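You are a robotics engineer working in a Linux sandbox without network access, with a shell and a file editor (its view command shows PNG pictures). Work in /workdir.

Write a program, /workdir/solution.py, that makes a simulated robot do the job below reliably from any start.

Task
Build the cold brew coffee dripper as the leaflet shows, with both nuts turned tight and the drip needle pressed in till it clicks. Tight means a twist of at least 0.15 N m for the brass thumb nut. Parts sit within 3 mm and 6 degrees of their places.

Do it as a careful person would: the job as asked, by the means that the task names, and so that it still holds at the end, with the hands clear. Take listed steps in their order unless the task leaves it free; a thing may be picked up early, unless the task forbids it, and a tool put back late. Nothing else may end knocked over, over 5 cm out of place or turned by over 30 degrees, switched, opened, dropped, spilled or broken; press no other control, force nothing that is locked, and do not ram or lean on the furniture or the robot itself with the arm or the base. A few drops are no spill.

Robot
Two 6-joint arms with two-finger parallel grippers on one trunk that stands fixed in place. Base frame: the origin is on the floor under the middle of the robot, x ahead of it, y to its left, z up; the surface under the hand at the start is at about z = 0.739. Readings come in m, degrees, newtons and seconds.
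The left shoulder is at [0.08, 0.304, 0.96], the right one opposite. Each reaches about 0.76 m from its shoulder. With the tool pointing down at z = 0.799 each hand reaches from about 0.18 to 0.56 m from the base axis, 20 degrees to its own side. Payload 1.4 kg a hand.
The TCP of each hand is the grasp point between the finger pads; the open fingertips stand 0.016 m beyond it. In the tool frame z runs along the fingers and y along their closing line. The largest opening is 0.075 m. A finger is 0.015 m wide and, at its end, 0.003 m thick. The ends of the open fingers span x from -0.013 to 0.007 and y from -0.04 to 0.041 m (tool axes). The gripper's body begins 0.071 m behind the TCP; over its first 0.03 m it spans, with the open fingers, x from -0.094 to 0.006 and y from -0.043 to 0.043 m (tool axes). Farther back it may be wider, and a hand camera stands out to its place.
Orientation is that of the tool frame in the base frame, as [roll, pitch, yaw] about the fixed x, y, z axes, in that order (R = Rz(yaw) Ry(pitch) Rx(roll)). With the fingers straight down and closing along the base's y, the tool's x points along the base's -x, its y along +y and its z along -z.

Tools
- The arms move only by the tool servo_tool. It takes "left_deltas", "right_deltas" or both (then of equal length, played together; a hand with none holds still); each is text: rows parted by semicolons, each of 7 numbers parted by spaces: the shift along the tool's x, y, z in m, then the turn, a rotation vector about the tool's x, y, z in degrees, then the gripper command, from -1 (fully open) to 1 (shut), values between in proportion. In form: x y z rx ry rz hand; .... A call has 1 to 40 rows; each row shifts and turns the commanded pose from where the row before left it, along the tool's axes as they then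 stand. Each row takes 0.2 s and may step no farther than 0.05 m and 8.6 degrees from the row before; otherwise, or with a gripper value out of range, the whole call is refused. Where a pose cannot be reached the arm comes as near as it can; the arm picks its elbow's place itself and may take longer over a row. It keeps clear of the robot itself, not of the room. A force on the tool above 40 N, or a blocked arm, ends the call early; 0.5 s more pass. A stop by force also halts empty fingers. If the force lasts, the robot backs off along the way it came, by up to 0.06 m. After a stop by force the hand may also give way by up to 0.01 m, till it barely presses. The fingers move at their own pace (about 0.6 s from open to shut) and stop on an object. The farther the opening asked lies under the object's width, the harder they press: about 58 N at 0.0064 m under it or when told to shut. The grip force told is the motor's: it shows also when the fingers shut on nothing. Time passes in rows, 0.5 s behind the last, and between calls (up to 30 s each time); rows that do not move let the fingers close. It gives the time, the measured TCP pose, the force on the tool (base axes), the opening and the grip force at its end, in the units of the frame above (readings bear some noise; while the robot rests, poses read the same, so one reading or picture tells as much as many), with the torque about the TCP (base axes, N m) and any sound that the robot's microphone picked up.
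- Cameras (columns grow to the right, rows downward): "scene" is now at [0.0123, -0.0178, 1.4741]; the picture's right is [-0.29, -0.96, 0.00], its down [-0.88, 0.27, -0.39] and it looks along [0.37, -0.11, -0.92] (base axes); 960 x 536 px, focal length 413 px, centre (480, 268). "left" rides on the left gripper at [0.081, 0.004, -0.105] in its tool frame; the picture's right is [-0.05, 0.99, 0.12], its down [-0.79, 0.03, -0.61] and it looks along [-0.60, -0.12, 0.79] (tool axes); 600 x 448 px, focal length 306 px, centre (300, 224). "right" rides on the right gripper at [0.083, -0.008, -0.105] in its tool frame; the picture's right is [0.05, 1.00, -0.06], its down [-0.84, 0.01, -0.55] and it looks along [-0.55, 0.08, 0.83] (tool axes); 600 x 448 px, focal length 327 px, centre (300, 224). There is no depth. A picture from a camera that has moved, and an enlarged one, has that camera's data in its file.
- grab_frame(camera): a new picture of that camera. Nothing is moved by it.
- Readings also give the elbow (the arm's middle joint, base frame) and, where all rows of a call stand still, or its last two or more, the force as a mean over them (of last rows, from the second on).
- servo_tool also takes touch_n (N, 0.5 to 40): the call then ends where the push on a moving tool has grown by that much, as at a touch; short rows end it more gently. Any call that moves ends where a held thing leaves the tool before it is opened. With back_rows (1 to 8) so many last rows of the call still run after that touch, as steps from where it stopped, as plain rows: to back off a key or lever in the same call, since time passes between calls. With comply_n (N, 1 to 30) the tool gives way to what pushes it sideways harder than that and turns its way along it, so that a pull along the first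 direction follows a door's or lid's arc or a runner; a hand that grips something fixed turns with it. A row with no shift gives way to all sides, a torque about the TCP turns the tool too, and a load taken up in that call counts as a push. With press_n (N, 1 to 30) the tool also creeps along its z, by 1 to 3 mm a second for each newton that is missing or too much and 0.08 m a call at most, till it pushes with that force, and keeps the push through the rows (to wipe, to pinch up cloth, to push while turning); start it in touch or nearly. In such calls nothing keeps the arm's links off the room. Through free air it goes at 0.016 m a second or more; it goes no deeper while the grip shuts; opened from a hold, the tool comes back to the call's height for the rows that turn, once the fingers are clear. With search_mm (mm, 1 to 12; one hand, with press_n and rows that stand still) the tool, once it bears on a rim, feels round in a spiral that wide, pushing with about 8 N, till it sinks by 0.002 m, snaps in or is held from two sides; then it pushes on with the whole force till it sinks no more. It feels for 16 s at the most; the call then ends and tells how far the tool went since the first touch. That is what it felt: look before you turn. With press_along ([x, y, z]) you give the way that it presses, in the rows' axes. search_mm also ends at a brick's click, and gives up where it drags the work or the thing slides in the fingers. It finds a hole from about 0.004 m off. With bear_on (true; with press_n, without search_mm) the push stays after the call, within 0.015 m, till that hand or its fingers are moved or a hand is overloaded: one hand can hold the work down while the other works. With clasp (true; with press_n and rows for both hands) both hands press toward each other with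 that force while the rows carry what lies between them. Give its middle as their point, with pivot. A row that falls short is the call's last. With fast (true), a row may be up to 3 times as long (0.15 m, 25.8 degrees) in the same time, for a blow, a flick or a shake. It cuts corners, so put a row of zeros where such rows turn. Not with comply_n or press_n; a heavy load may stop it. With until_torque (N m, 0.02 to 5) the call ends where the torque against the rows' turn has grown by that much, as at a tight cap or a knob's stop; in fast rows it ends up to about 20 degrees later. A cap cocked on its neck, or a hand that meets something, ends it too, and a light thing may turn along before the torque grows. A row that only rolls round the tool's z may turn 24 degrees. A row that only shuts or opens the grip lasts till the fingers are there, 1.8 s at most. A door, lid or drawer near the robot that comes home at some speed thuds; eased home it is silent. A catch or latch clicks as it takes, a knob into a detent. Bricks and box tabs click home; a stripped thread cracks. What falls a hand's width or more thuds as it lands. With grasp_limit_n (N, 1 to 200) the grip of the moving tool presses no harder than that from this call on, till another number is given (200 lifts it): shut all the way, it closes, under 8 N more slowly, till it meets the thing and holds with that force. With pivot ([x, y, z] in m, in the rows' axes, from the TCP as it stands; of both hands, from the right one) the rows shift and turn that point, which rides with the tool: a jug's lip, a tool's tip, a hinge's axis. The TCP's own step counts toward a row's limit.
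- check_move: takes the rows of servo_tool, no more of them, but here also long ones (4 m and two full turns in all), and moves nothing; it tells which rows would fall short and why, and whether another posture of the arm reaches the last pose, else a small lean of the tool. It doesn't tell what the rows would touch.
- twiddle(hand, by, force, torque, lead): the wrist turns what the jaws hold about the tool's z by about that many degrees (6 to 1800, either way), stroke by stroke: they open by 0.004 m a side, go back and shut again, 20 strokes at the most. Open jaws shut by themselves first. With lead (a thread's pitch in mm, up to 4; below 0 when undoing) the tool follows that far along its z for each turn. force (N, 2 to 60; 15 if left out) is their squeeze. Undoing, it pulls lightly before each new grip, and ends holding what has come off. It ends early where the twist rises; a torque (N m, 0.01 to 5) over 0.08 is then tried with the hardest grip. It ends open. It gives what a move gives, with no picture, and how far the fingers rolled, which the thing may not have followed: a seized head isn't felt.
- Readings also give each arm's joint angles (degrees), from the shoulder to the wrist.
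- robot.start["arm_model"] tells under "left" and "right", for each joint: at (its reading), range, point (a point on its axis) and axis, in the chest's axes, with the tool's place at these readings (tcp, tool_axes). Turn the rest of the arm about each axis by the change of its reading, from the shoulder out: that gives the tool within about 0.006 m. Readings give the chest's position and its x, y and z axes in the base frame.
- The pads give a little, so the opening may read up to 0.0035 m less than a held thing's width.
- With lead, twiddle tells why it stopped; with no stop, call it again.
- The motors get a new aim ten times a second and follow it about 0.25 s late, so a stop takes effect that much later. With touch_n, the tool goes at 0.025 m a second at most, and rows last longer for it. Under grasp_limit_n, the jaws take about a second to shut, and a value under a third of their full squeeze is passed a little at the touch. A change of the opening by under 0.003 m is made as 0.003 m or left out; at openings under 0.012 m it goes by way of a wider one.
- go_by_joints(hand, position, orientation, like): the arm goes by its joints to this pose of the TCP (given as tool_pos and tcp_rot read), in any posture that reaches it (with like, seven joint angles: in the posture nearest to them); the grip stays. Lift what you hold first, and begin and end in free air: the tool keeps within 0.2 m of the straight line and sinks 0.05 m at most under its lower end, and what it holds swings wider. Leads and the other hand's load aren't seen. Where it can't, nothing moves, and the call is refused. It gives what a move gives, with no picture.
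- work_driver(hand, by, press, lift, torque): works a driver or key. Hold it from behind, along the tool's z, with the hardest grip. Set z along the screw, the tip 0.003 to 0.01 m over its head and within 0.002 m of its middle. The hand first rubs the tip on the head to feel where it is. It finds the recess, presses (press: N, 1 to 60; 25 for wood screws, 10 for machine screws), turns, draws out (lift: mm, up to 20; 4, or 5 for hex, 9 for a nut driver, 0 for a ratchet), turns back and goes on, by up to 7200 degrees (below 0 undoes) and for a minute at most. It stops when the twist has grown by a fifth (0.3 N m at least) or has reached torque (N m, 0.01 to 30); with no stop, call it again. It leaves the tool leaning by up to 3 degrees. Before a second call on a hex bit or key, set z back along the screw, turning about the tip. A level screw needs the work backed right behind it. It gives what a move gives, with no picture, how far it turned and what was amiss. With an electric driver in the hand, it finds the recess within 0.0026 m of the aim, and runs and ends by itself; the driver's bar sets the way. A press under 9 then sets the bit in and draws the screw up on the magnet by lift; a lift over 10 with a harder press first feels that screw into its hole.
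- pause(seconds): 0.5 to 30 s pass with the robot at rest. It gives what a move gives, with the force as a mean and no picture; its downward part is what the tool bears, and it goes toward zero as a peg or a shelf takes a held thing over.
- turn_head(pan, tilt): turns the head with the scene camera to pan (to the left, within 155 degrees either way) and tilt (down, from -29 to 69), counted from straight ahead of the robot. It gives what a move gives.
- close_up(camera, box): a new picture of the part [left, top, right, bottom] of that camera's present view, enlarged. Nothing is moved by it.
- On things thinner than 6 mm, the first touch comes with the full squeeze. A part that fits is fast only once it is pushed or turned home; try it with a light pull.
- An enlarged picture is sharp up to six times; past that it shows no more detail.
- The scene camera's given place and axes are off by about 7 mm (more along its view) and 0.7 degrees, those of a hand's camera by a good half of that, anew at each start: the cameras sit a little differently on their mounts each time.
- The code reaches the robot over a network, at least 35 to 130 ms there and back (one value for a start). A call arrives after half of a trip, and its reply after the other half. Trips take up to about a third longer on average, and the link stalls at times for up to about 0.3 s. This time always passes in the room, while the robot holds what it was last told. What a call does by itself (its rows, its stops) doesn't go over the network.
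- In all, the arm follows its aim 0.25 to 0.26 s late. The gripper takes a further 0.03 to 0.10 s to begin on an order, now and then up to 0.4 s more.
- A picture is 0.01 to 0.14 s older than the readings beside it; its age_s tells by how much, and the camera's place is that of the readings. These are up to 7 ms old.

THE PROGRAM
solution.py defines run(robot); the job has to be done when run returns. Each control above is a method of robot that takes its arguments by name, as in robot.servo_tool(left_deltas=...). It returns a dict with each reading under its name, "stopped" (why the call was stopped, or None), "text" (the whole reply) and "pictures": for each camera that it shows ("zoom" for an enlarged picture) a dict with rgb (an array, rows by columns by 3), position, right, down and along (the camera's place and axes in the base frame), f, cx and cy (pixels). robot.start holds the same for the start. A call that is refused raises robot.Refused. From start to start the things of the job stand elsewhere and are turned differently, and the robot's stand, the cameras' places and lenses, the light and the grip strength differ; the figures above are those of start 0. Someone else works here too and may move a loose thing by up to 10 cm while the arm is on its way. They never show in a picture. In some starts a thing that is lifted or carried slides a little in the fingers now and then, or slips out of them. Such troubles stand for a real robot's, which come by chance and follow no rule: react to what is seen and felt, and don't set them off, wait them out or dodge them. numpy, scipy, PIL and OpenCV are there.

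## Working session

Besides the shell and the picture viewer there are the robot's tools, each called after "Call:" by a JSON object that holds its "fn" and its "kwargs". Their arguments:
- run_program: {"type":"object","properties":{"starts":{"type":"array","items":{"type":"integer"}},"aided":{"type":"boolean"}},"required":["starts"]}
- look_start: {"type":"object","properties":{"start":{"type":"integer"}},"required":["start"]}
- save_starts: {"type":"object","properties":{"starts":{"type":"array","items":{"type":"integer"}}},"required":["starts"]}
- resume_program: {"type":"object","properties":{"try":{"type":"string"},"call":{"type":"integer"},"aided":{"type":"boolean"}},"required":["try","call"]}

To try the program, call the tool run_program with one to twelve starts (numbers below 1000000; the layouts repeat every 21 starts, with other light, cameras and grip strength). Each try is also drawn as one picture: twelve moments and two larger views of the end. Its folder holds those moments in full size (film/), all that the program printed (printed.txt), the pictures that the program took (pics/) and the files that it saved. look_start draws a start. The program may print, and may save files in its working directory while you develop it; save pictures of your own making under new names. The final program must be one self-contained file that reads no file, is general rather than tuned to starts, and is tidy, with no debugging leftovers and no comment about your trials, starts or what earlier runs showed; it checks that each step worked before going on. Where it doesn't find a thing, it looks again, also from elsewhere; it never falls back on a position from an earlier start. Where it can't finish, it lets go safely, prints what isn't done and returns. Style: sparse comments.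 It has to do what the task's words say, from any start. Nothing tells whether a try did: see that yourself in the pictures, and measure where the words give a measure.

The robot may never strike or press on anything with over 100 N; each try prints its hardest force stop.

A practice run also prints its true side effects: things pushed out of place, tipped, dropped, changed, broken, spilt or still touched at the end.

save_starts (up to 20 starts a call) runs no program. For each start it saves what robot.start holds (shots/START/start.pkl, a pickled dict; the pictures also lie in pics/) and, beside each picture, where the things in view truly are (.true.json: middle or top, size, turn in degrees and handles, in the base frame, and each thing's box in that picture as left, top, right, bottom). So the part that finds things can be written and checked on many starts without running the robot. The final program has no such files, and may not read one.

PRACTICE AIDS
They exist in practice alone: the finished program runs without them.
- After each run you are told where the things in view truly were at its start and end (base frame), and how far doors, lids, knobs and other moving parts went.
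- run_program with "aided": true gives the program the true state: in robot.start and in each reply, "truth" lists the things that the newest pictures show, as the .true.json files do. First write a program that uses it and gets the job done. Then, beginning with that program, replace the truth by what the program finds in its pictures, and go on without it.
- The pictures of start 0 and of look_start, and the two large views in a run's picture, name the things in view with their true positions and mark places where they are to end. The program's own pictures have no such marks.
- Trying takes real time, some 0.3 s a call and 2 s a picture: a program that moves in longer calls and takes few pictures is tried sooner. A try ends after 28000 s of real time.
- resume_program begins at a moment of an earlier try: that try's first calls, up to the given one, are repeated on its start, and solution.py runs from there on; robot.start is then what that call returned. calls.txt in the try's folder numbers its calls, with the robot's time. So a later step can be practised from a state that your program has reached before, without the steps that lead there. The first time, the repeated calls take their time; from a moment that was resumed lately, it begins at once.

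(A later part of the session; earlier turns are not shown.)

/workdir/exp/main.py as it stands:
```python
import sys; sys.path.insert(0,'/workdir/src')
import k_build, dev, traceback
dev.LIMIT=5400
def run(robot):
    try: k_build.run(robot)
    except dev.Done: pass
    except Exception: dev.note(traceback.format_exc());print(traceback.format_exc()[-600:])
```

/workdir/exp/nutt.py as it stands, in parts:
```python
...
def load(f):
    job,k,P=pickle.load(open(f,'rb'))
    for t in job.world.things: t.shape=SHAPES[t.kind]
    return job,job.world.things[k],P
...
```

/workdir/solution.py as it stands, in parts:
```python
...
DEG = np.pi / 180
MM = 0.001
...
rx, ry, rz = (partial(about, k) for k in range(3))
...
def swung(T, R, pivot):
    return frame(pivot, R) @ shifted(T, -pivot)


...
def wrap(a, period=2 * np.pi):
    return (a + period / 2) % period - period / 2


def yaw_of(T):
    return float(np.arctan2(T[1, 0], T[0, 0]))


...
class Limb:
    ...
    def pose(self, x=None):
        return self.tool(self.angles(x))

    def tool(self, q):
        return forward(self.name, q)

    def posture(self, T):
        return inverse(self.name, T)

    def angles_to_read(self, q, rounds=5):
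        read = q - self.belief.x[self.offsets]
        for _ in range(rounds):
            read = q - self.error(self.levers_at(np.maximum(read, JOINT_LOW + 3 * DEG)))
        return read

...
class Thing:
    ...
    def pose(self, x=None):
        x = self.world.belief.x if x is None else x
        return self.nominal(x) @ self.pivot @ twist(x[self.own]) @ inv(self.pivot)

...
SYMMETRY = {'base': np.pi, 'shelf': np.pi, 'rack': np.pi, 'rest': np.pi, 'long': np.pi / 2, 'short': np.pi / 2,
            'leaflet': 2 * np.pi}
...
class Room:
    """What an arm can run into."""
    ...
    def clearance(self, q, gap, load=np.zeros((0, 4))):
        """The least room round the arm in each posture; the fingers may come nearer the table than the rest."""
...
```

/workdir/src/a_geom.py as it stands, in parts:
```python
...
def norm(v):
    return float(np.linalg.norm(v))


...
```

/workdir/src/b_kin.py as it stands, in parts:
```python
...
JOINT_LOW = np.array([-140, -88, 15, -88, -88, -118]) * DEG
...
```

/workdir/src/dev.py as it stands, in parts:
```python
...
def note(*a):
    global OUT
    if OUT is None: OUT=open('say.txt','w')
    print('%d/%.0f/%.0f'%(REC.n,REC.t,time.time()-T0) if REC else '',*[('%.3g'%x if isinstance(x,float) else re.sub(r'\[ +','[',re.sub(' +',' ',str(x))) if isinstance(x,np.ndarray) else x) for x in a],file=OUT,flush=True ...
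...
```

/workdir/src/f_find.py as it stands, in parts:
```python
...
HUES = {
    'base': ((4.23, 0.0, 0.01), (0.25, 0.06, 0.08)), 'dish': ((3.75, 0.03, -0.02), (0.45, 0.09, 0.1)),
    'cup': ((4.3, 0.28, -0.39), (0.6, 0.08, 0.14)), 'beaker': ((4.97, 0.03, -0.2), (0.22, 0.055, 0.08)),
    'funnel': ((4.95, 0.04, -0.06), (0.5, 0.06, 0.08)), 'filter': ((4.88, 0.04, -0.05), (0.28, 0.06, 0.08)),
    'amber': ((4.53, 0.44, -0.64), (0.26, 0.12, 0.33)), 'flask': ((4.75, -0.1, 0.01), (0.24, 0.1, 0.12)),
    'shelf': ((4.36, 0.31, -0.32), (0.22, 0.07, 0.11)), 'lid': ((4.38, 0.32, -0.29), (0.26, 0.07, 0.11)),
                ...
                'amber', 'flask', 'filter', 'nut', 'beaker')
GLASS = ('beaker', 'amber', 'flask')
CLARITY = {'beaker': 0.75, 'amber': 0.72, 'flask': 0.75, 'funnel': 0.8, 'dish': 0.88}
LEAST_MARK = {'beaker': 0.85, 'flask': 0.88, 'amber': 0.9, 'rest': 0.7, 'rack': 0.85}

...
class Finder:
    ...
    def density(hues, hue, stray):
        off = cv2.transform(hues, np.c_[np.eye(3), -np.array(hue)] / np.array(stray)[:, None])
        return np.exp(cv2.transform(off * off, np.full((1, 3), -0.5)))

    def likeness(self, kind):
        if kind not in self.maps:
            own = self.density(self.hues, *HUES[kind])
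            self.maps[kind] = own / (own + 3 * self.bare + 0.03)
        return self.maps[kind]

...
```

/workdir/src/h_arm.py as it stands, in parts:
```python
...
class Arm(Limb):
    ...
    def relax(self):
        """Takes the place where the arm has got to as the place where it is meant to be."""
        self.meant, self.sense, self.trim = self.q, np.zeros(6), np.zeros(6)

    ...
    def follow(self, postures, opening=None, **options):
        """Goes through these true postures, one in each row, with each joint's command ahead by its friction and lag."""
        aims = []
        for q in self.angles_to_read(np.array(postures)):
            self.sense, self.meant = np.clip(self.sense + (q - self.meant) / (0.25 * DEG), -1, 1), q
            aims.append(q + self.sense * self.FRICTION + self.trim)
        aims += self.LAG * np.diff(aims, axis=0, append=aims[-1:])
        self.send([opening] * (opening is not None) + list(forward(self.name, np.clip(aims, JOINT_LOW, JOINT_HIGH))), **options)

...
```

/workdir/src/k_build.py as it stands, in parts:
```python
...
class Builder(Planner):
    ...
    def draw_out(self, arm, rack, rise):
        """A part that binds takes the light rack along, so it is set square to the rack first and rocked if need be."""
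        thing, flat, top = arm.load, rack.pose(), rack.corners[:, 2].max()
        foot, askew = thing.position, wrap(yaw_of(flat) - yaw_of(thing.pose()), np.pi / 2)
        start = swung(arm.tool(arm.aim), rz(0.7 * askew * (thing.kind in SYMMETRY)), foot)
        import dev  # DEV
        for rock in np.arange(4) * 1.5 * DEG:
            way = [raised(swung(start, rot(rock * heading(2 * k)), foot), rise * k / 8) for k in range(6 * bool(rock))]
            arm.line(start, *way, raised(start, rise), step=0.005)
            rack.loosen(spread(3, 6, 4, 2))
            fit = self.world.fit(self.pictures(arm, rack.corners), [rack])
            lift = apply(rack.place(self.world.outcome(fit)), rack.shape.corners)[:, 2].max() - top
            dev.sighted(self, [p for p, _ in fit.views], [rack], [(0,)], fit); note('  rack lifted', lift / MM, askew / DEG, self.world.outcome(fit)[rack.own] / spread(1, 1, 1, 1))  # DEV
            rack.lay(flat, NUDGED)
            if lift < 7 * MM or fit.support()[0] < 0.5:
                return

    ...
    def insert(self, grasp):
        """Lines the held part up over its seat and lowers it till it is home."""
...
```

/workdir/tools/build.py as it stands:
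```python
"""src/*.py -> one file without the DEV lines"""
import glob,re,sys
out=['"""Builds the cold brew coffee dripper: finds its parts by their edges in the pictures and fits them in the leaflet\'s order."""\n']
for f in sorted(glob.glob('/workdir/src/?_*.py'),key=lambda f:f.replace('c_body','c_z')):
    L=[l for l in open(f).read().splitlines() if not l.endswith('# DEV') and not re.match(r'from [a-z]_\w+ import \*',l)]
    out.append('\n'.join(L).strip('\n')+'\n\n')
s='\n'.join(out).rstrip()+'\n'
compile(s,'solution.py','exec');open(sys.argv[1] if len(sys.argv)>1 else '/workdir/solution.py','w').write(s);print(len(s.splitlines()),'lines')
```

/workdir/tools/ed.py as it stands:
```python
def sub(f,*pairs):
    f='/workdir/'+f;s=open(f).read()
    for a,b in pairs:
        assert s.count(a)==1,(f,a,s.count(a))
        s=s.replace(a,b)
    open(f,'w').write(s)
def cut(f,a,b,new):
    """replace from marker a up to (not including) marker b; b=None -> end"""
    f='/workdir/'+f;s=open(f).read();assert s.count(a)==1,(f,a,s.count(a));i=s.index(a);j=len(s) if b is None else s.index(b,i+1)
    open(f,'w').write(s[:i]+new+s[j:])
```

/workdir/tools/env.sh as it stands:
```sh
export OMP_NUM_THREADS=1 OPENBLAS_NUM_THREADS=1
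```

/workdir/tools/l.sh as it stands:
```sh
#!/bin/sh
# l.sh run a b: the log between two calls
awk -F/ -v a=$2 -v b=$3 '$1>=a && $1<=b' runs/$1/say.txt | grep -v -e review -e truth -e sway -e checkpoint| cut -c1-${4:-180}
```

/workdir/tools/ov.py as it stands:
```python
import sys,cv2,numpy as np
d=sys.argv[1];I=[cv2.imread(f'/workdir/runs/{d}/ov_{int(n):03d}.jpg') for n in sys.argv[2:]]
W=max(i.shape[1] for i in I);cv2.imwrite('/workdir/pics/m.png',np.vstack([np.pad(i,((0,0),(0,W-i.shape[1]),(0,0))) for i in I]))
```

```bash
cd /workdir && . tools/env.sh && for d in runs/053_start513 runs/052_start491 runs/051_start470 runs/052_start502; do timeout 200 python exp/cl.py $d | cut -c1-220 | grep -E "find (long|short|dish|lid|cup)"; echo; done; timeout 100 python exp/cl.py runs/053_start513 >/dev/null
```

```text
 find long 1.08 (0.75 1.00 0.91 0.00) [576. 486.] 1.08 (0.75 1.00 0.91 0.00) [568. 478.] 1.07 (0.74 1.00 0.91 0.00) [560. 470.] 1.07 (0.74 0.91 0.93 0.00) [568. 430.]
 find long 1.07 (0.74 0.82 0.93 0.00) [556. 414.] 1.04 (0.79 0.80 0.93 0.00) [561. 418.] 0.90 (0.80 0.57 0.91 0.41) [556. 318.] 0.87 (0.79 0.52 0.90 0.44) [556. 366.]
 find short 1.17 (0.86 0.84 0.91 0.01) [556. 366.] 1.16 (0.84 0.93 0.92 0.01) [556. 318.] 1.05 (0.82 0.84 0.91 0.01) [571. 377.] 1.05 (0.81 0.93 0.92 0.01) [571. 327.]
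 find short 1.16 (0.84 0.93 0.92 0.01) [568. 326.] 1.16 (0.84 0.93 0.92 0.01) [556. 318.] 1.05 (0.81 0.95 0.92 0.01) [571. 327.] 1.04 (0.79 0.95 0.92 0.01) [584. 336.]
 find lid 1.13 (0.80 1.00 0.90 0.00) [264. 502.] 0.78 (0.58 1.00 0.41 0.00) [228. 346.]
 find dish 1.16 (0.82 1.00 0.91 0.00) [320. -26.] 0.88 (0.69 1.00 0.40 0.00) [428. 342.]
 find cup 1.11 (0.78 1.00 0.93 0.00) [224. 338.] 0.71 (0.37 1.00 0.84 0.00) [216. 318.]

 find long 1.10 (0.77 1.00 0.94 0.00) [560. 470.] 1.08 (0.75 1.00 0.95 0.00) [560. 422.] 1.06 (0.81 1.00 0.95 0.00) [565. 426.] 1.02 (0.77 1.00 0.94 0.00) [565. 475.]
 find long 1.10 (0.76 1.00 0.95 0.00) [568. 426.] 1.09 (0.76 1.00 0.95 0.00) [560. 418.] 1.09 (0.76 1.00 0.95 0.00) [552. 410.] 1.07 (0.82 1.00 0.95 0.00) [573. 430.]
 find short 1.16 (0.83 1.00 0.91 0.00) [556. 314.] 1.16 (0.83 1.00 0.92 0.00) [556. 366.] 1.06 (0.80 1.00 0.92 0.00) [571. 377.] 1.05 (0.79 1.00 0.91 0.00) [571. 323.]
 find short 1.16 (0.83 1.00 0.92 0.00) [556. 362.] 1.06 (0.80 1.00 0.92 0.00) [571. 373.] 0.85 (0.51 1.00 0.89 0.00) [544. 358.] 0.79 (0.53 1.00 0.90 0.00) [559. 369.]
 find lid 1.15 (0.82 1.00 0.91 0.00) [576.  54.] 0.84 (0.54 1.00 0.63 0.00) [568. 238.]
 find dish 1.08 (0.77 0.52 0.85 0.04) [628. 574.] 0.85 (0.67 1.00 0.37 0.00) [492. 578.] 0.69 (0.35 0.65 0.87 0.00) [348. 778.] 0.65 (0.46 1.00 0.39 0.00) [480. 562.]
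 find cup 1.08 (0.74 1.00 0.84 0.00) [556. 234.] 0.79 (0.51 1.00 0.59 0.00) [464. 470.] 0.69 (0.44 1.00 0.52 0.00) [532. 226.] 0.68 (0.36 1.00 0.64 0.00) [784. 790.]

 find long 1.14 (0.80 1.00 0.80 0.00) [564. 462.] 1.12 (0.79 1.00 0.84 0.00) [564. 414.] 1.08 (0.83 1.00 0.84 0.00) [569. 418.] 1.07 (0.82 1.00 0.80 0.00) [569. 466.]
 find long 1.12 (0.79 1.00 0.84 0.00) [568. 414.] 1.08 (0.83 1.00 0.84 0.00) [573. 418.] 0.75 (0.40 1.00 0.80 0.00) [556. 410.] 0.65 (0.39 1.00 0.82 0.00) [561. 414.]
 find short 1.17 (0.84 1.00 0.84 0.00) [568. 366.] 1.17 (0.84 1.00 0.82 0.00) [568. 318.] 1.06 (0.81 1.00 0.84 0.00) [583. 377.] 1.06 (0.81 1.00 0.82 0.00) [583. 327.]
 find short 1.17 (0.84 1.00 0.82 0.00) [568. 318.] 1.17 (0.84 1.00 0.82 0.00) [560. 310.] 1.07 (0.81 1.00 0.82 0.00) [575. 319.] 1.07 (0.81 1.00 0.82 0.00) [583. 327.]
 find lid 1.17 (0.83 1.00 0.90 0.00) [588.  54.] 0.93 (0.60 1.00 0.69 0.00) [580. 242.]
 find dish 1.07 (0.77 0.52 0.83 0.04) [640. 574.] 0.99 (0.75 1.00 0.50 0.00) [500. 574.] 0.73 (0.51 1.00 0.45 0.00) [488. 562.] 0.67 (0.46 1.00 0.44 0.00) [568. 178.]
 find cup 1.13 (0.79 1.00 0.82 0.00) [564. 234.] 0.69 (0.50 1.00 0.39 0.00) [484. 550.]

 find long 1.17 (0.84 1.00 0.89 0.00) [616. 434.] 1.10 (0.85 1.00 0.89 0.00) [621. 438.] 1.05 (0.72 1.00 0.93 0.00) [620. 390.] 0.98 (0.72 1.00 0.93 0.00) [625. 393.]
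 find long 1.05 (0.72 1.00 0.93 0.00) [628. 398.] 1.05 (0.72 1.00 0.93 0.00) [620. 390.] 1.02 (0.77 1.00 0.94 0.00) [633. 401.] 1.01 (0.75 1.00 0.94 0.00) [625. 393.]
 find short 1.15 (0.83 0.72 0.94 0.00) [620. 298.] 1.13 (0.80 0.92 0.91 0.00) [600. 346.] 1.04 (0.79 0.92 0.91 0.00) [615. 355.] 1.02 (0.79 0.71 0.94 0.00) [635. 306.]
 find short 1.13 (0.80 0.92 0.91 0.00) [600. 346.] 1.13 (0.80 0.92 0.91 0.00) [588. 342.] 1.04 (0.79 0.92 0.91 0.00) [603. 351.] 1.04 (0.79 0.92 0.91 0.00) [615. 355.]
 find lid 1.14 (0.82 0.96 0.92 0.00) [652. -74.] 0.90 (0.57 1.00 0.68 0.00) [340. 190.]
 find dish 1.15 (0.81 1.00 0.87 0.00) [316. 506.] 0.90 (0.72 1.00 0.38 0.00) [488. 266.]
 find cup 1.16 (0.82 1.00 0.92 0.00) [332. 186.] 0.73 (0.47 1.00 0.54 0.00) [ 400. -298.]
```

View /workdir/pics/m.png

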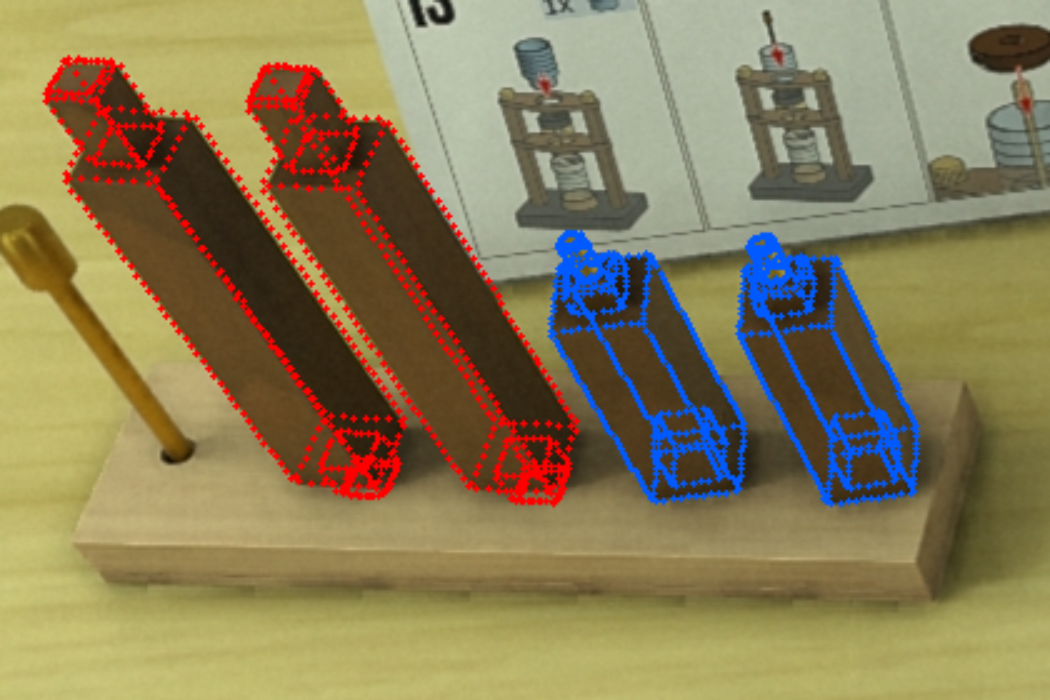

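```bash
cd /workdir && . tools/env.sh && cat > /tmp/e3.py <<'EOF'
import sys; sys.path.insert(0,'tools')
from ed import *
sub('src/f_find.py',
 ("GLASS = ('beaker', 'amber', 'flask')\n","GLASS = ('beaker', 'amber', 'flask')\nLOOKALIKE = {'dish': 'funnel', 'funnel': 'dish'}\n"),
 ("            self.maps[kind] = own / (own + 3 * self.bare + 0.03)\n","            rival = self.density(self.hues, *HUES[LOOKALIKE[kind]]) if kind in LOOKALIKE else 0\n            self.maps[kind] = own / (own + 3 * self.bare + 0.4 * rival + 0.03)\n"))
EOF
python /tmp/e3.py; for d in runs/051_start470 runs/052_start491 runs/053_start507; do timeout 200 python exp/cl.py $d | cut -c1-200 | grep -E "find (dish|funnel)"; done
python - <<'EOF'
import pickle,numpy as np
f=open('runs/052_start488/log.pkl','rb')
while 1:
    n,name,kw,r=pickle.load(f)
    if 344<=n<=355 and 'left_tool_pos' in r:
        print(n,name,r['left_tool_pos'],r['left_contact_force'],r['left_joint angles'],r['left_finger_gap'],[(t['name'],t['centre'],t.get('tilt')) for t in r.get('truth',[]) if 'short' in t['name'] or 'rack' in t['name']])
        if n==349: print(kw['left_deltas'][:420]);print(r['text'][:500])
    if n>355: break
EOF
python tools/ov.py 052_start488 118 119 121
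```

```text
 find dish 1.07 (0.77 0.52 0.82 0.04) [640. 574.] 0.87 (0.75 1.00 0.26 0.00) [500. 574.] 0.87 (0.75 1.00 0.27 0.00) [512. 586.] 0.52 (0.43 0.40 0.46 0.17) [628. 558.]
 find funnel 1.18 (0.85 1.00 0.76 0.00) [500. 574.] 1.18 (0.84 1.00 0.76 0.00) [488. 562.]
 find dish 1.08 (0.77 0.52 0.84 0.02) [628. 574.] 0.73 (0.68 1.00 0.13 0.00) [484. 566.] 0.71 (0.37 1.00 0.78 0.00) [484. 778.] 0.69 (0.35 0.65 0.85 0.00) [348. 778.]
 find funnel 1.19 (0.86 1.00 0.70 0.00) [488. 570.] 0.70 (0.38 1.00 0.67 0.00) [ 632. -230.]
 find dish 1.16 (0.83 1.00 0.82 0.00) [340. 514.] 0.73 (0.49 1.00 0.50 0.00) [328. 502.]
 find funnel 1.19 (0.85 1.00 0.93 0.00) [632. -38.] 0.76 (0.58 1.00 0.39 0.00) [420. 394.]
344 servo_tool [0.6468, 0.1517, 0.8086] [-13.8, 0.6, 1.7] [6.7, 71.7, 0.0, 37.1, 44.4, 50.4, -53.8] 0.036 [('short post', [0.642, 0.149, 0.803], 0), ('short post', [0.652, 0.107, 0.803], 0)]
345 servo_tool [0.6468, 0.1516, 0.8087] [-7.5, 1.3, 1.4] [6.7, 71.7, 0.0, 37.0, 44.5, 50.4, -53.8] 0.0197 [('short post', [0.645, 0.15, 0.804], 1), ('short post', [0.656, 0.108, 0.803], 0)]
346 servo_tool [0.6343, 0.1518, 0.8007] [-0.3, 4.3, 20.8] [5.6, 83.5, 0.0, 14.9, 62.8, 44.2, -64.5] 0.0197 [('short post', [0.644, 0.15, 0.803], 2), ('short post', [0.655, 0.108, 0.803], 0)]
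349 servo_tool [0.6354, 0.1464, 0.7966] [-2.2, 1.3, 4.4] [5.0, 84.6, 0.0, 15.3, 60.7, 39.8, -64.4] 0.0197 [('short post', [0.644, 0.147, 0.803], 1), ('short post', [0.655, 0.107, 0.803], 0)]
0.0282 -0.0225 0.0160 4.6400 2.8800 -5.7100 1.0000; 0.0293 -0.0182 0.0190 4.6500 2.8900 -5.7100 1.0000; -0.0213 0.0028 -0.0195 -2.8800 -0.8700 2.3100 1.0000; -0.0215 0.0046 -0.0189 -2.8700 -0.8800 2.3200 1.0000; -0.0288 0.0024 -0.0270 -3.5200 -1.3500 2.9100 1.0000; -0.0293 0.0055 -0.0261 -3.5200 -1.3500 2.9000 1.0000; -0.0269 0.0024 -0.0256 -3.1900 -1.2900 2.4900 1.0000; -0.0273 0.0050 -0.0248 -3.1900 -1.2800 2.4900 
time_s: 513.7
left_tool_pos: [0.6354, 0.1464, 0.7966]
left_tcp_rot: [-178.8, 52.9, 102.0]
left_contact_force: [-2.2, 1.3, 4.4]
left_ft_torque: [-0.12, -0.03, 0.01]
left_finger_gap: 0.0197
left_grip_force: 56.7
left_joint angles: [5.0, 84.6, 0.0, 15.3, 60.7, 39.8, -64.4]
left_elbow: [0.342, 0.275, 0.985]
right_tool_pos: [0.1616, -0.5368, 1.0119]
right_tcp_rot: [178.4, 2.3, 116.4]
right_contact_force: [-0.6, 0.4, -0.4]
right_ft_torque: [0.02, 0.01, -0.01]
right_finger_gap: 0.0745
right_grip_force:
350 go_by_joints [0.642, 0.146, 0.8067] [-2.0, 3.3, 6.1] [4.9, 84.0, 0.0, 15.0, 59.5, 39.0, -64.6] 0.0197 [('short post', [0.644, 0.148, 0.803], 1), ('short post', [0.655, 0.107, 0.803], 0)]
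351 go_by_joints [0.6397, 0.1462, 0.8035] [-1.8, 2.8, 3.8] [4.9, 84.4, 0.0, 14.6, 60.2, 39.2, -64.6] 0.0197 [('short post', [0.644, 0.148, 0.803], 1), ('short post', [0.655, 0.107, 0.803], 0)]
352 pause [0.6397, 0.1462, 0.8035] [-1.9, 3.6, 4.3] [4.9, 84.4, 0.0, 14.6, 60.2, 39.2, -64.6] 0.0197 [('short post', [0.644, 0.147, 0.803], 1), ('short post', [0.655, 0.107, 0.803], 0)]
353 go_by_joints [0.6407, 0.1468, 0.8052] [-1.4, 2.0, 1.9] [4.8, 84.2, 0.0, 14.7, 60.1, 39.1, -64.6] 0.0197 [('short post', [0.645, 0.148, 0.804], 1), ('short post', [0.655, 0.107, 0.803], 0)]
354 go_by_joints [0.6407, 0.1468, 0.8053] [-0.5, 1.1, 2.0] [4.8, 84.2, 0.0, 14.7, 60.1, 39.1, -64.6] 0.0197 [('short post', [0.645, 0.148, 0.804], 1), ('short post', [0.655, 0.107, 0.803], 0)]
355 servo_tool [0.4367, -0.119, 0.9693] [0.5, -2.1, 3.7] [55.6, 45.1, 0.0, 52.5, 46.7, 124.2, 32.0] 0.0197 [('short post', [0.433, -0.126, 0.963], 8), ('short post', [0.654, 0.107, 0.803], 0)]
```

View /workdir/pics/m.png

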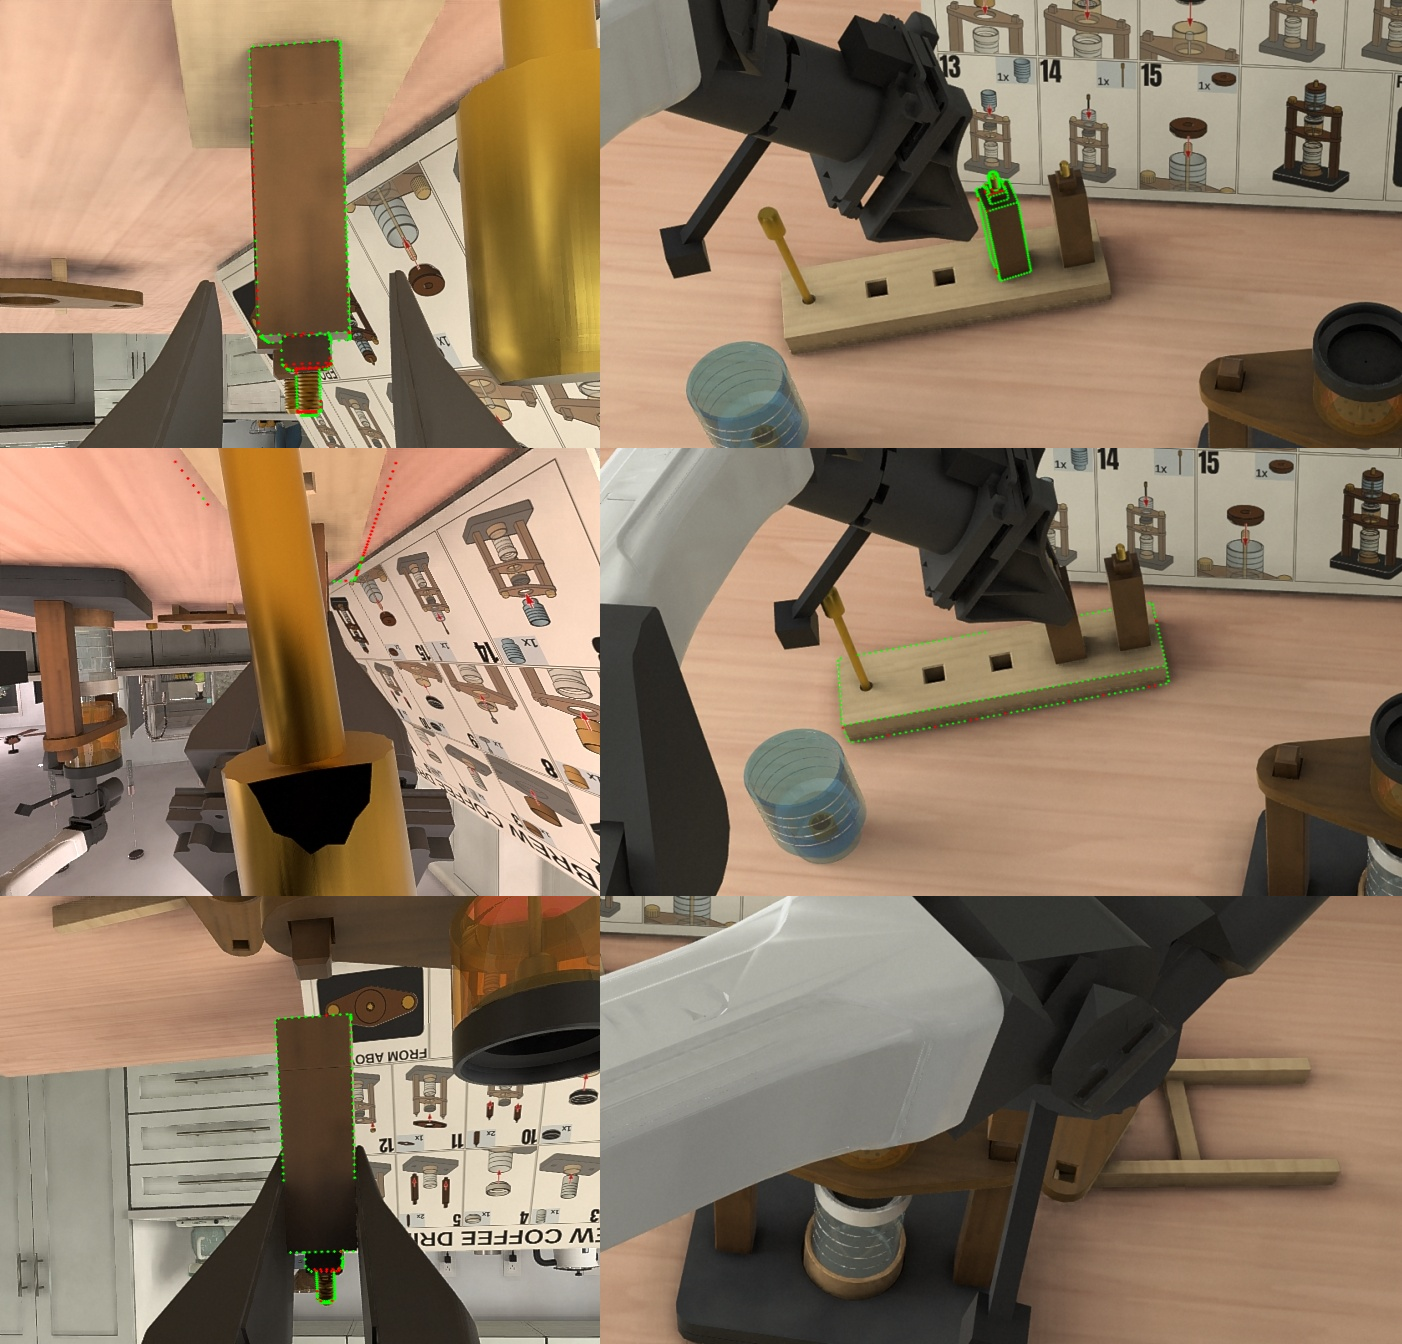

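```bash
cd /workdir && cat src/b_kin.py; grep -h "rack lifted" runs/04[89]_*/say.txt runs/05*/say.txt | awk '{print ($4>7)?"lifted":"ok", ($5>6||$5<-6)?"askew":"square"}' | sort | uniq -c; . tools/env.sh; python - <<'EOF'
import pickle,glob,numpy as np
for d in sorted(glob.glob('runs/04[89]_*/log.pkl')+glob.glob('runs/05[02]_*/log.pkl')):
    f=open(d,'rb');E=[];F=[]
    while 1:
        try:n,name,kw,r=pickle.load(f)
        except EOFError:break
        if 'left_tool_pos' in r and n>29:
            for h in('left','right'): E.append((r[h+'_joint angles'][3],n));F.append((round(float(np.linalg.norm(r[h+'_contact_force']))),n))
    print(d[14:17],min(E),sorted(F)[::-1][:2],end=' | ')
EOF
```

```text
from a_geom import *


# ---------------------------------------------------------------- kinematics

SIDE = {'left': 1, 'right': -1}
TOOL_DOWN = np.diag([-1.0, 1.0, -1.0])
WRIST_TO_TCP = np.array([0.044, 0.0, 0.1663])
UPPER_ARM, FOREARM, FOREARM_RISE = 0.264, np.hypot(0.245, 0.06), np.arctan2(0.06, 0.245)
JOINT_LOW = np.array([-140, -88, 15, -88, -88, -118]) * DEG
JOINT_HIGH = np.array([140, 118, 175, 88, 88, 118]) * DEG


def shoulder(hand):
    return np.array([0.06, 0.3 * SIDE[hand], 0.96])


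def bearing(hand, p):
    d = np.asarray(p)[:2] - shoulder(hand)[:2]
    return float(np.arctan2(d[1], d[0]))


def tool_axes(yaw, lean):
    """Fingers leaning from straight down toward the heading `yaw`, closing line level."""
    return rz(yaw) @ ry(-lean) @ TOOL_DOWN


def chain(hand, q):
    """Tool pose, and a point on and the direction of each joint's axis; q may be a stack of postures."""
    q = np.moveaxis(q, -1, 0)
    Z = rz(q[0])
    lift = shoulder(hand) + 0.02 * Z[..., 0]
    elbow = lift + UPPER_ARM * (Z @ ry(q[1]))[..., 2]
    bend = elbow + Z @ ry(q[1] + q[2] - np.pi / 2) @ (0.245, 0, 0.06)
    B = Z @ ry(q[1] + q[2] + q[3] - np.pi)
    wrist = bend - 0.074 * B[..., 2]
    R = B @ rx(q[4]) @ rz(q[5]) @ TOOL_DOWN
    points = np.stack([lift - 0.02 * Z[..., 0], lift, elbow, bend, wrist, wrist], -2)
    axes = np.stack([Z[..., 2], Z[..., 1], Z[..., 1], Z[..., 1], B[..., 0], -R[..., 2]], -2)
    return frame(wrist + R @ WRIST_TO_TCP, R), points, axes


def forward(hand, q):
    return chain(hand, q)[0]


def inverse(hand, T):
    """Elbow-up joint angles; out of reach, they lie beyond the joints' ends."""
    R = T[..., :3, :3]
    x, y, z = np.moveaxis(T[..., :3, 3] - R @ WRIST_TO_TCP - shoulder(hand), -1, 0)
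    q1 = np.arctan2(y, x)
    M = rz(-q1) @ R @ TOOL_DOWN
    pitch = np.arctan2(M[..., 0, 2], M[..., 2, 2])
    q5 = -np.arcsin(np.clip(M[..., 1, 2], -1, 1))
    q6 = np.arctan2(M[..., 1, 0], M[..., 1, 1])
    out = np.hypot(x, y) - 0.02 + 0.074 * np.sin(pitch)
    up = z + 0.074 * np.cos(pitch)
    cos = (out ** 2 + up ** 2 - UPPER_ARM ** 2 - FOREARM ** 2) / (2 * UPPER_ARM * FOREARM)
    fold = np.arccos(np.clip(cos, -1, 1))
    q2 = np.arctan2(out, up) - np.arctan2(FOREARM * np.sin(fold), UPPER_ARM + FOREARM * np.cos(fold))
    q3 = fold + FOREARM_RISE
    return np.stack([q1, q2, q3, pitch + np.pi - q2 - q3, q5, q6], -1)


def leeway(q, beyond=0.0):
    """How far the joints are from their ends; a nearly straight elbow counts threefold."""
    return np.min(np.minimum((q + beyond - JOINT_LOW) / (1, 1, 3, 1, 1, 1), JOINT_HIGH + beyond - q), -1)
     90 ok askew
     76 ok square
443 (46.8, 453) [(18, 592), (13, 457)] | 446 (29.5, 480) [(16, 651), (15, 318)] | 451 (15.1, 230) [(16, 329), (16, 200)] | 452 (38.1, 599) [(16, 616), (15, 219)] | 453 (33.0, 219) [(16, 629), (16, 218)] | 471 (35.8, 400) [(15, 506), (14, 627)] | 441 (34.8, 572) [(17, 586), (16, 621)] | 442 (24.7, 618) [(16, 636), (16, 635)] | 445 (32.9, 618) [(16, 638), (16, 637)] | 455 (31.4, 65) [(17, 579), (16, 63)] | 456 (48.2, 490) [(25, 159), (24, 156)] | 458 (36.7, 637) [(17, 657), (15, 393)] | 459 (25.5, 227) [(16, 375), (15, 562)] | 461 (28.9, 387) [(19, 994), (16, 334)] | 484 (24.9, 422) [(16, 694), (16, 504)] | 487 (32.2, 601) [(14, 621), (14, 620)] | 488 (14.6, 351) [(21, 346), (15, 696)] | 489 (24.3, 508) [(17, 669), (14, 561)] | 490 (15.4, 771) [(15, 692), (15, 639)] | 491 (41.3, 527) [(17, 576), (17, 527)] | 493 (28.4, 700) [(17, 672), (16, 268)] | 494 (32.1, 555) [(16, 572), (15, 224)] | 496 (22.7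, 539) [(16, 589), (14, 532)] | 497 (41.1, 63) [(17, 62), (17, 61)] | 499 (19.1, 39) [(17, 202), (17, 180)] | 502 (47.1, 605) [(18, 617), (14, 633)] | 
```

```bash
cd /workdir && . tools/env.sh && cat > /tmp/e4.py <<'EOF'
import sys; sys.path.insert(0,'tools')
from ed import *
sub('src/b_kin.py',("def leeway(q, beyond=0.0):",'''def within_reach(q):
    """The posture with the hand drawn toward the shoulder as far as it takes to keep the elbow bent."""
    return q + np.maximum(JOINT_LOW[2] + 4 * DEG - q[..., 2:3], 0) * (0, -0.49, 1, -0.51, 0, 0)


def leeway(q, beyond=0.0):'''))
sub('src/h_arm.py',("        for q in self.angles_to_read(np.array(postures)):","        for q in within_reach(self.angles_to_read(np.array(postures))):"),
 ("        self.meant, self.sense, self.trim = self.q, np.zeros(6), np.zeros(6)","        self.meant, self.sense, self.trim = within_reach(self.q), np.zeros(6), np.zeros(6)"))
sub('src/k_build.py',("""        foot, askew = thing.position, wrap(yaw_of(flat) - yaw_of(thing.pose()), np.pi / 2)
        start = swung(arm.tool(arm.aim), rz(0.7 * askew * (thing.kind in SYMMETRY)), foot)
""","""        foot, askew = thing.position, wrap(yaw_of(flat) - yaw_of(thing.pose()), np.pi / 2) * (thing.kind in SYMMETRY)
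        starts = np.array([swung(arm.tool(arm.aim), rz(share * askew), foot) for share in (0.7, 0.5, 0.3, 0)])
        q = arm.posture(starts[:-1])
        start = starts[np.argmax([*(np.minimum(arm.leeway(q), Room(self.world, arm).clearance(q, arm.gap)) > 0), True])]
        note('  squaring', arm.leeway(q) / DEG, Room(self.world, arm).clearance(q, arm.gap) / MM)  # DEV
"""))
EOF
python /tmp/e4.py; tools/l.sh 048_start451 222 236 150 | grep -v truth | head -16; timeout 280 python exp/mock.py 5 3 2>&1 | tail -5 | cut -c1-200; cp exp/main.py solution.py
```

```text
5 built 17 sim 759 calls 352 cpu 24 
3 built 17 sim 738 calls 339 cpu 29 
       plan lid 4.35 right [6. 58. 67. 39. 0. 0.] lean 16 16 [0. 0. 1. 0.3 0. 0.74]awk: fatal: cannot open file `runs/048_start451/say.txt' for reading: No such file or directory
```

```bash
cd /workdir && ls && ls src exp tools && wc -l src/* && cat exp/main.py && cat tools/build.py
```

```text
bak
exp
pics
runs
shots
solution.py
src
start0
tools
exp:
__pycache__
att.py
blk.py
c_shapes_old.py
cal0.pkl
cal0.py
cal1.py
cal2.py
cal3.py
cal4.py
cal5.py
cal6.py
calrun.py
cl.py
clean_053.py
cmp.py
col.py
collect.py
det.py
det2.py
det3.py
detall.py
drift.py
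drop.py
fallback_035.py
feas.py
fing.py
ghost.py
grab.py
jl.py
leaf.py
leaf2.py
leaf3.py
lib0.py
main.py
mkw.py
mock.py
mos.py
nb.py
nutfit.py
nutt.py
nz.py
ov0.py
prof.py
prof2.py
rd.py
reach.py
rect.py
replay.py
res.py
rp1.py
selfa.py
selfb.py
selfc.py
selfd.py
selfe.py
selff.py
show.py
slips.py
stiff.py
stiff2.py
sv.py
sv2.py
svr.py
t.py
t2.py
top.py
tr.py
tser.py
txt.py
why.py

src:
__pycache__
a_geom.py
b_kin.py
c_body.py
c_shapes.py
d_fit.py
dev.py
e_world.py
f_find.py
g_plan.py
h_arm.py
i_sight.py
j_choose.py
k_build.py

tools:
build.py
col_105.pkl
col_106.pkl
col_107.pkl
col_108.pkl
col_109.pkl
col_110.pkl
col_111.pkl
col_112.pkl
col_113.pkl
col_114.pkl
col_115.pkl
col_116.pkl
col_117.pkl
col_118.pkl
col_119.pkl
col_120.pkl
col_121.pkl
col_122.pkl
col_123.pkl
col_124.pkl
col_125.pkl
ed.py
env.sh
k0.py
l.sh
lay.py
layouts.pkl
mont.py
old
ov.py
pp.py
s.sh
sb.sh
world_0.pkl
world_1.pkl
world_10.pkl
world_11.pkl
world_12.pkl
world_13.pkl
world_14.pkl
world_15.pkl
world_16.pkl
world_17.pkl
world_18.pkl
world_19.pkl
world_2.pkl
world_20.pkl
world_3.pkl
world_4.pkl
world_5.pkl
world_6.pkl
world_7.pkl
world_8.pkl
world_9.pkl
      0 src/__pycache__
    111 src/a_geom.py
     72 src/b_kin.py
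     77 src/c_body.py
    284 src/c_shapes.py
    220 src/d_fit.py
     82 src/dev.py
    365 src/e_world.py
    363 src/f_find.py
    210 src/g_plan.py
    156 src/h_arm.py
    157 src/i_sight.py
    274 src/j_choose.py
    536 src/k_build.py
   2907 totalwc: src/__pycache__: Is a directory
```

```bash
cd /workdir && cat exp/main.py && cat tools/build.py && cat tools/env.sh tools/sb.sh tools/l.sh
```

```text
import sys; sys.path.insert(0,'/workdir/src')
import k_build, dev, traceback
dev.LIMIT=5400
def run(robot):
    try: k_build.run(robot)
    except dev.Done: pass
    except Exception: dev.note(traceback.format_exc());print(traceback.format_exc()[-600:])
"""src/*.py -> one file without the DEV lines"""
import glob,re,sys
out=['"""Builds the cold brew coffee dripper: finds its parts by their edges in the pictures and fits them in the leaflet\'s order."""\n']
for f in sorted(glob.glob('/workdir/src/?_*.py'),key=lambda f:f.replace('c_body','c_z')):
    L=[l for l in open(f).read().splitlines() if not l.endswith('# DEV') and not re.match(r'from [a-z]_\w+ import \*',l)]
    out.append('\n'.join(L).strip('\n')+'\n\n')
s='\n'.join(out).rstrip()+'\n'
compile(s,'solution.py','exec');open(sys.argv[1] if len(sys.argv)>1 else '/workdir/solution.py','w').write(s);print(len(s.splitlines()),'lines')
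export OMP_NUM_THREADS=1 OPENBLAS_NUM_THREADS=1
#!/bin/sh
# sb.sh NNN: the setbacks of each try
for d in runs/$1_*; do echo "== ${d#runs/} $(grep '== final' $d/say.txt | cut -c1-30)"; grep SETBACK $d/say.txt | grep -v "Stopped('dropped" | sed "s/SETBACK//;s/Setback//;s/(.the//;s/\/[0-9]*\/[0-9]* //;s/forced drop/DROP/;s/ \[.*//;s/is no longer where it was/gone/;s/has shifted in the fingers/shifted/;s/Astray//;s/[\"')(]//g" | cut -c1-44 | tr -s ' ' | tr '\n' '|'; echo; done
#!/bin/sh
# l.sh run a b: the log between two calls
awk -F/ -v a=$2 -v b=$3 '$1>=a && $1<=b' runs/$1/say.txt | grep -v -e review -e truth -e sway -e checkpoint| cut -c1-${4:-180}
```

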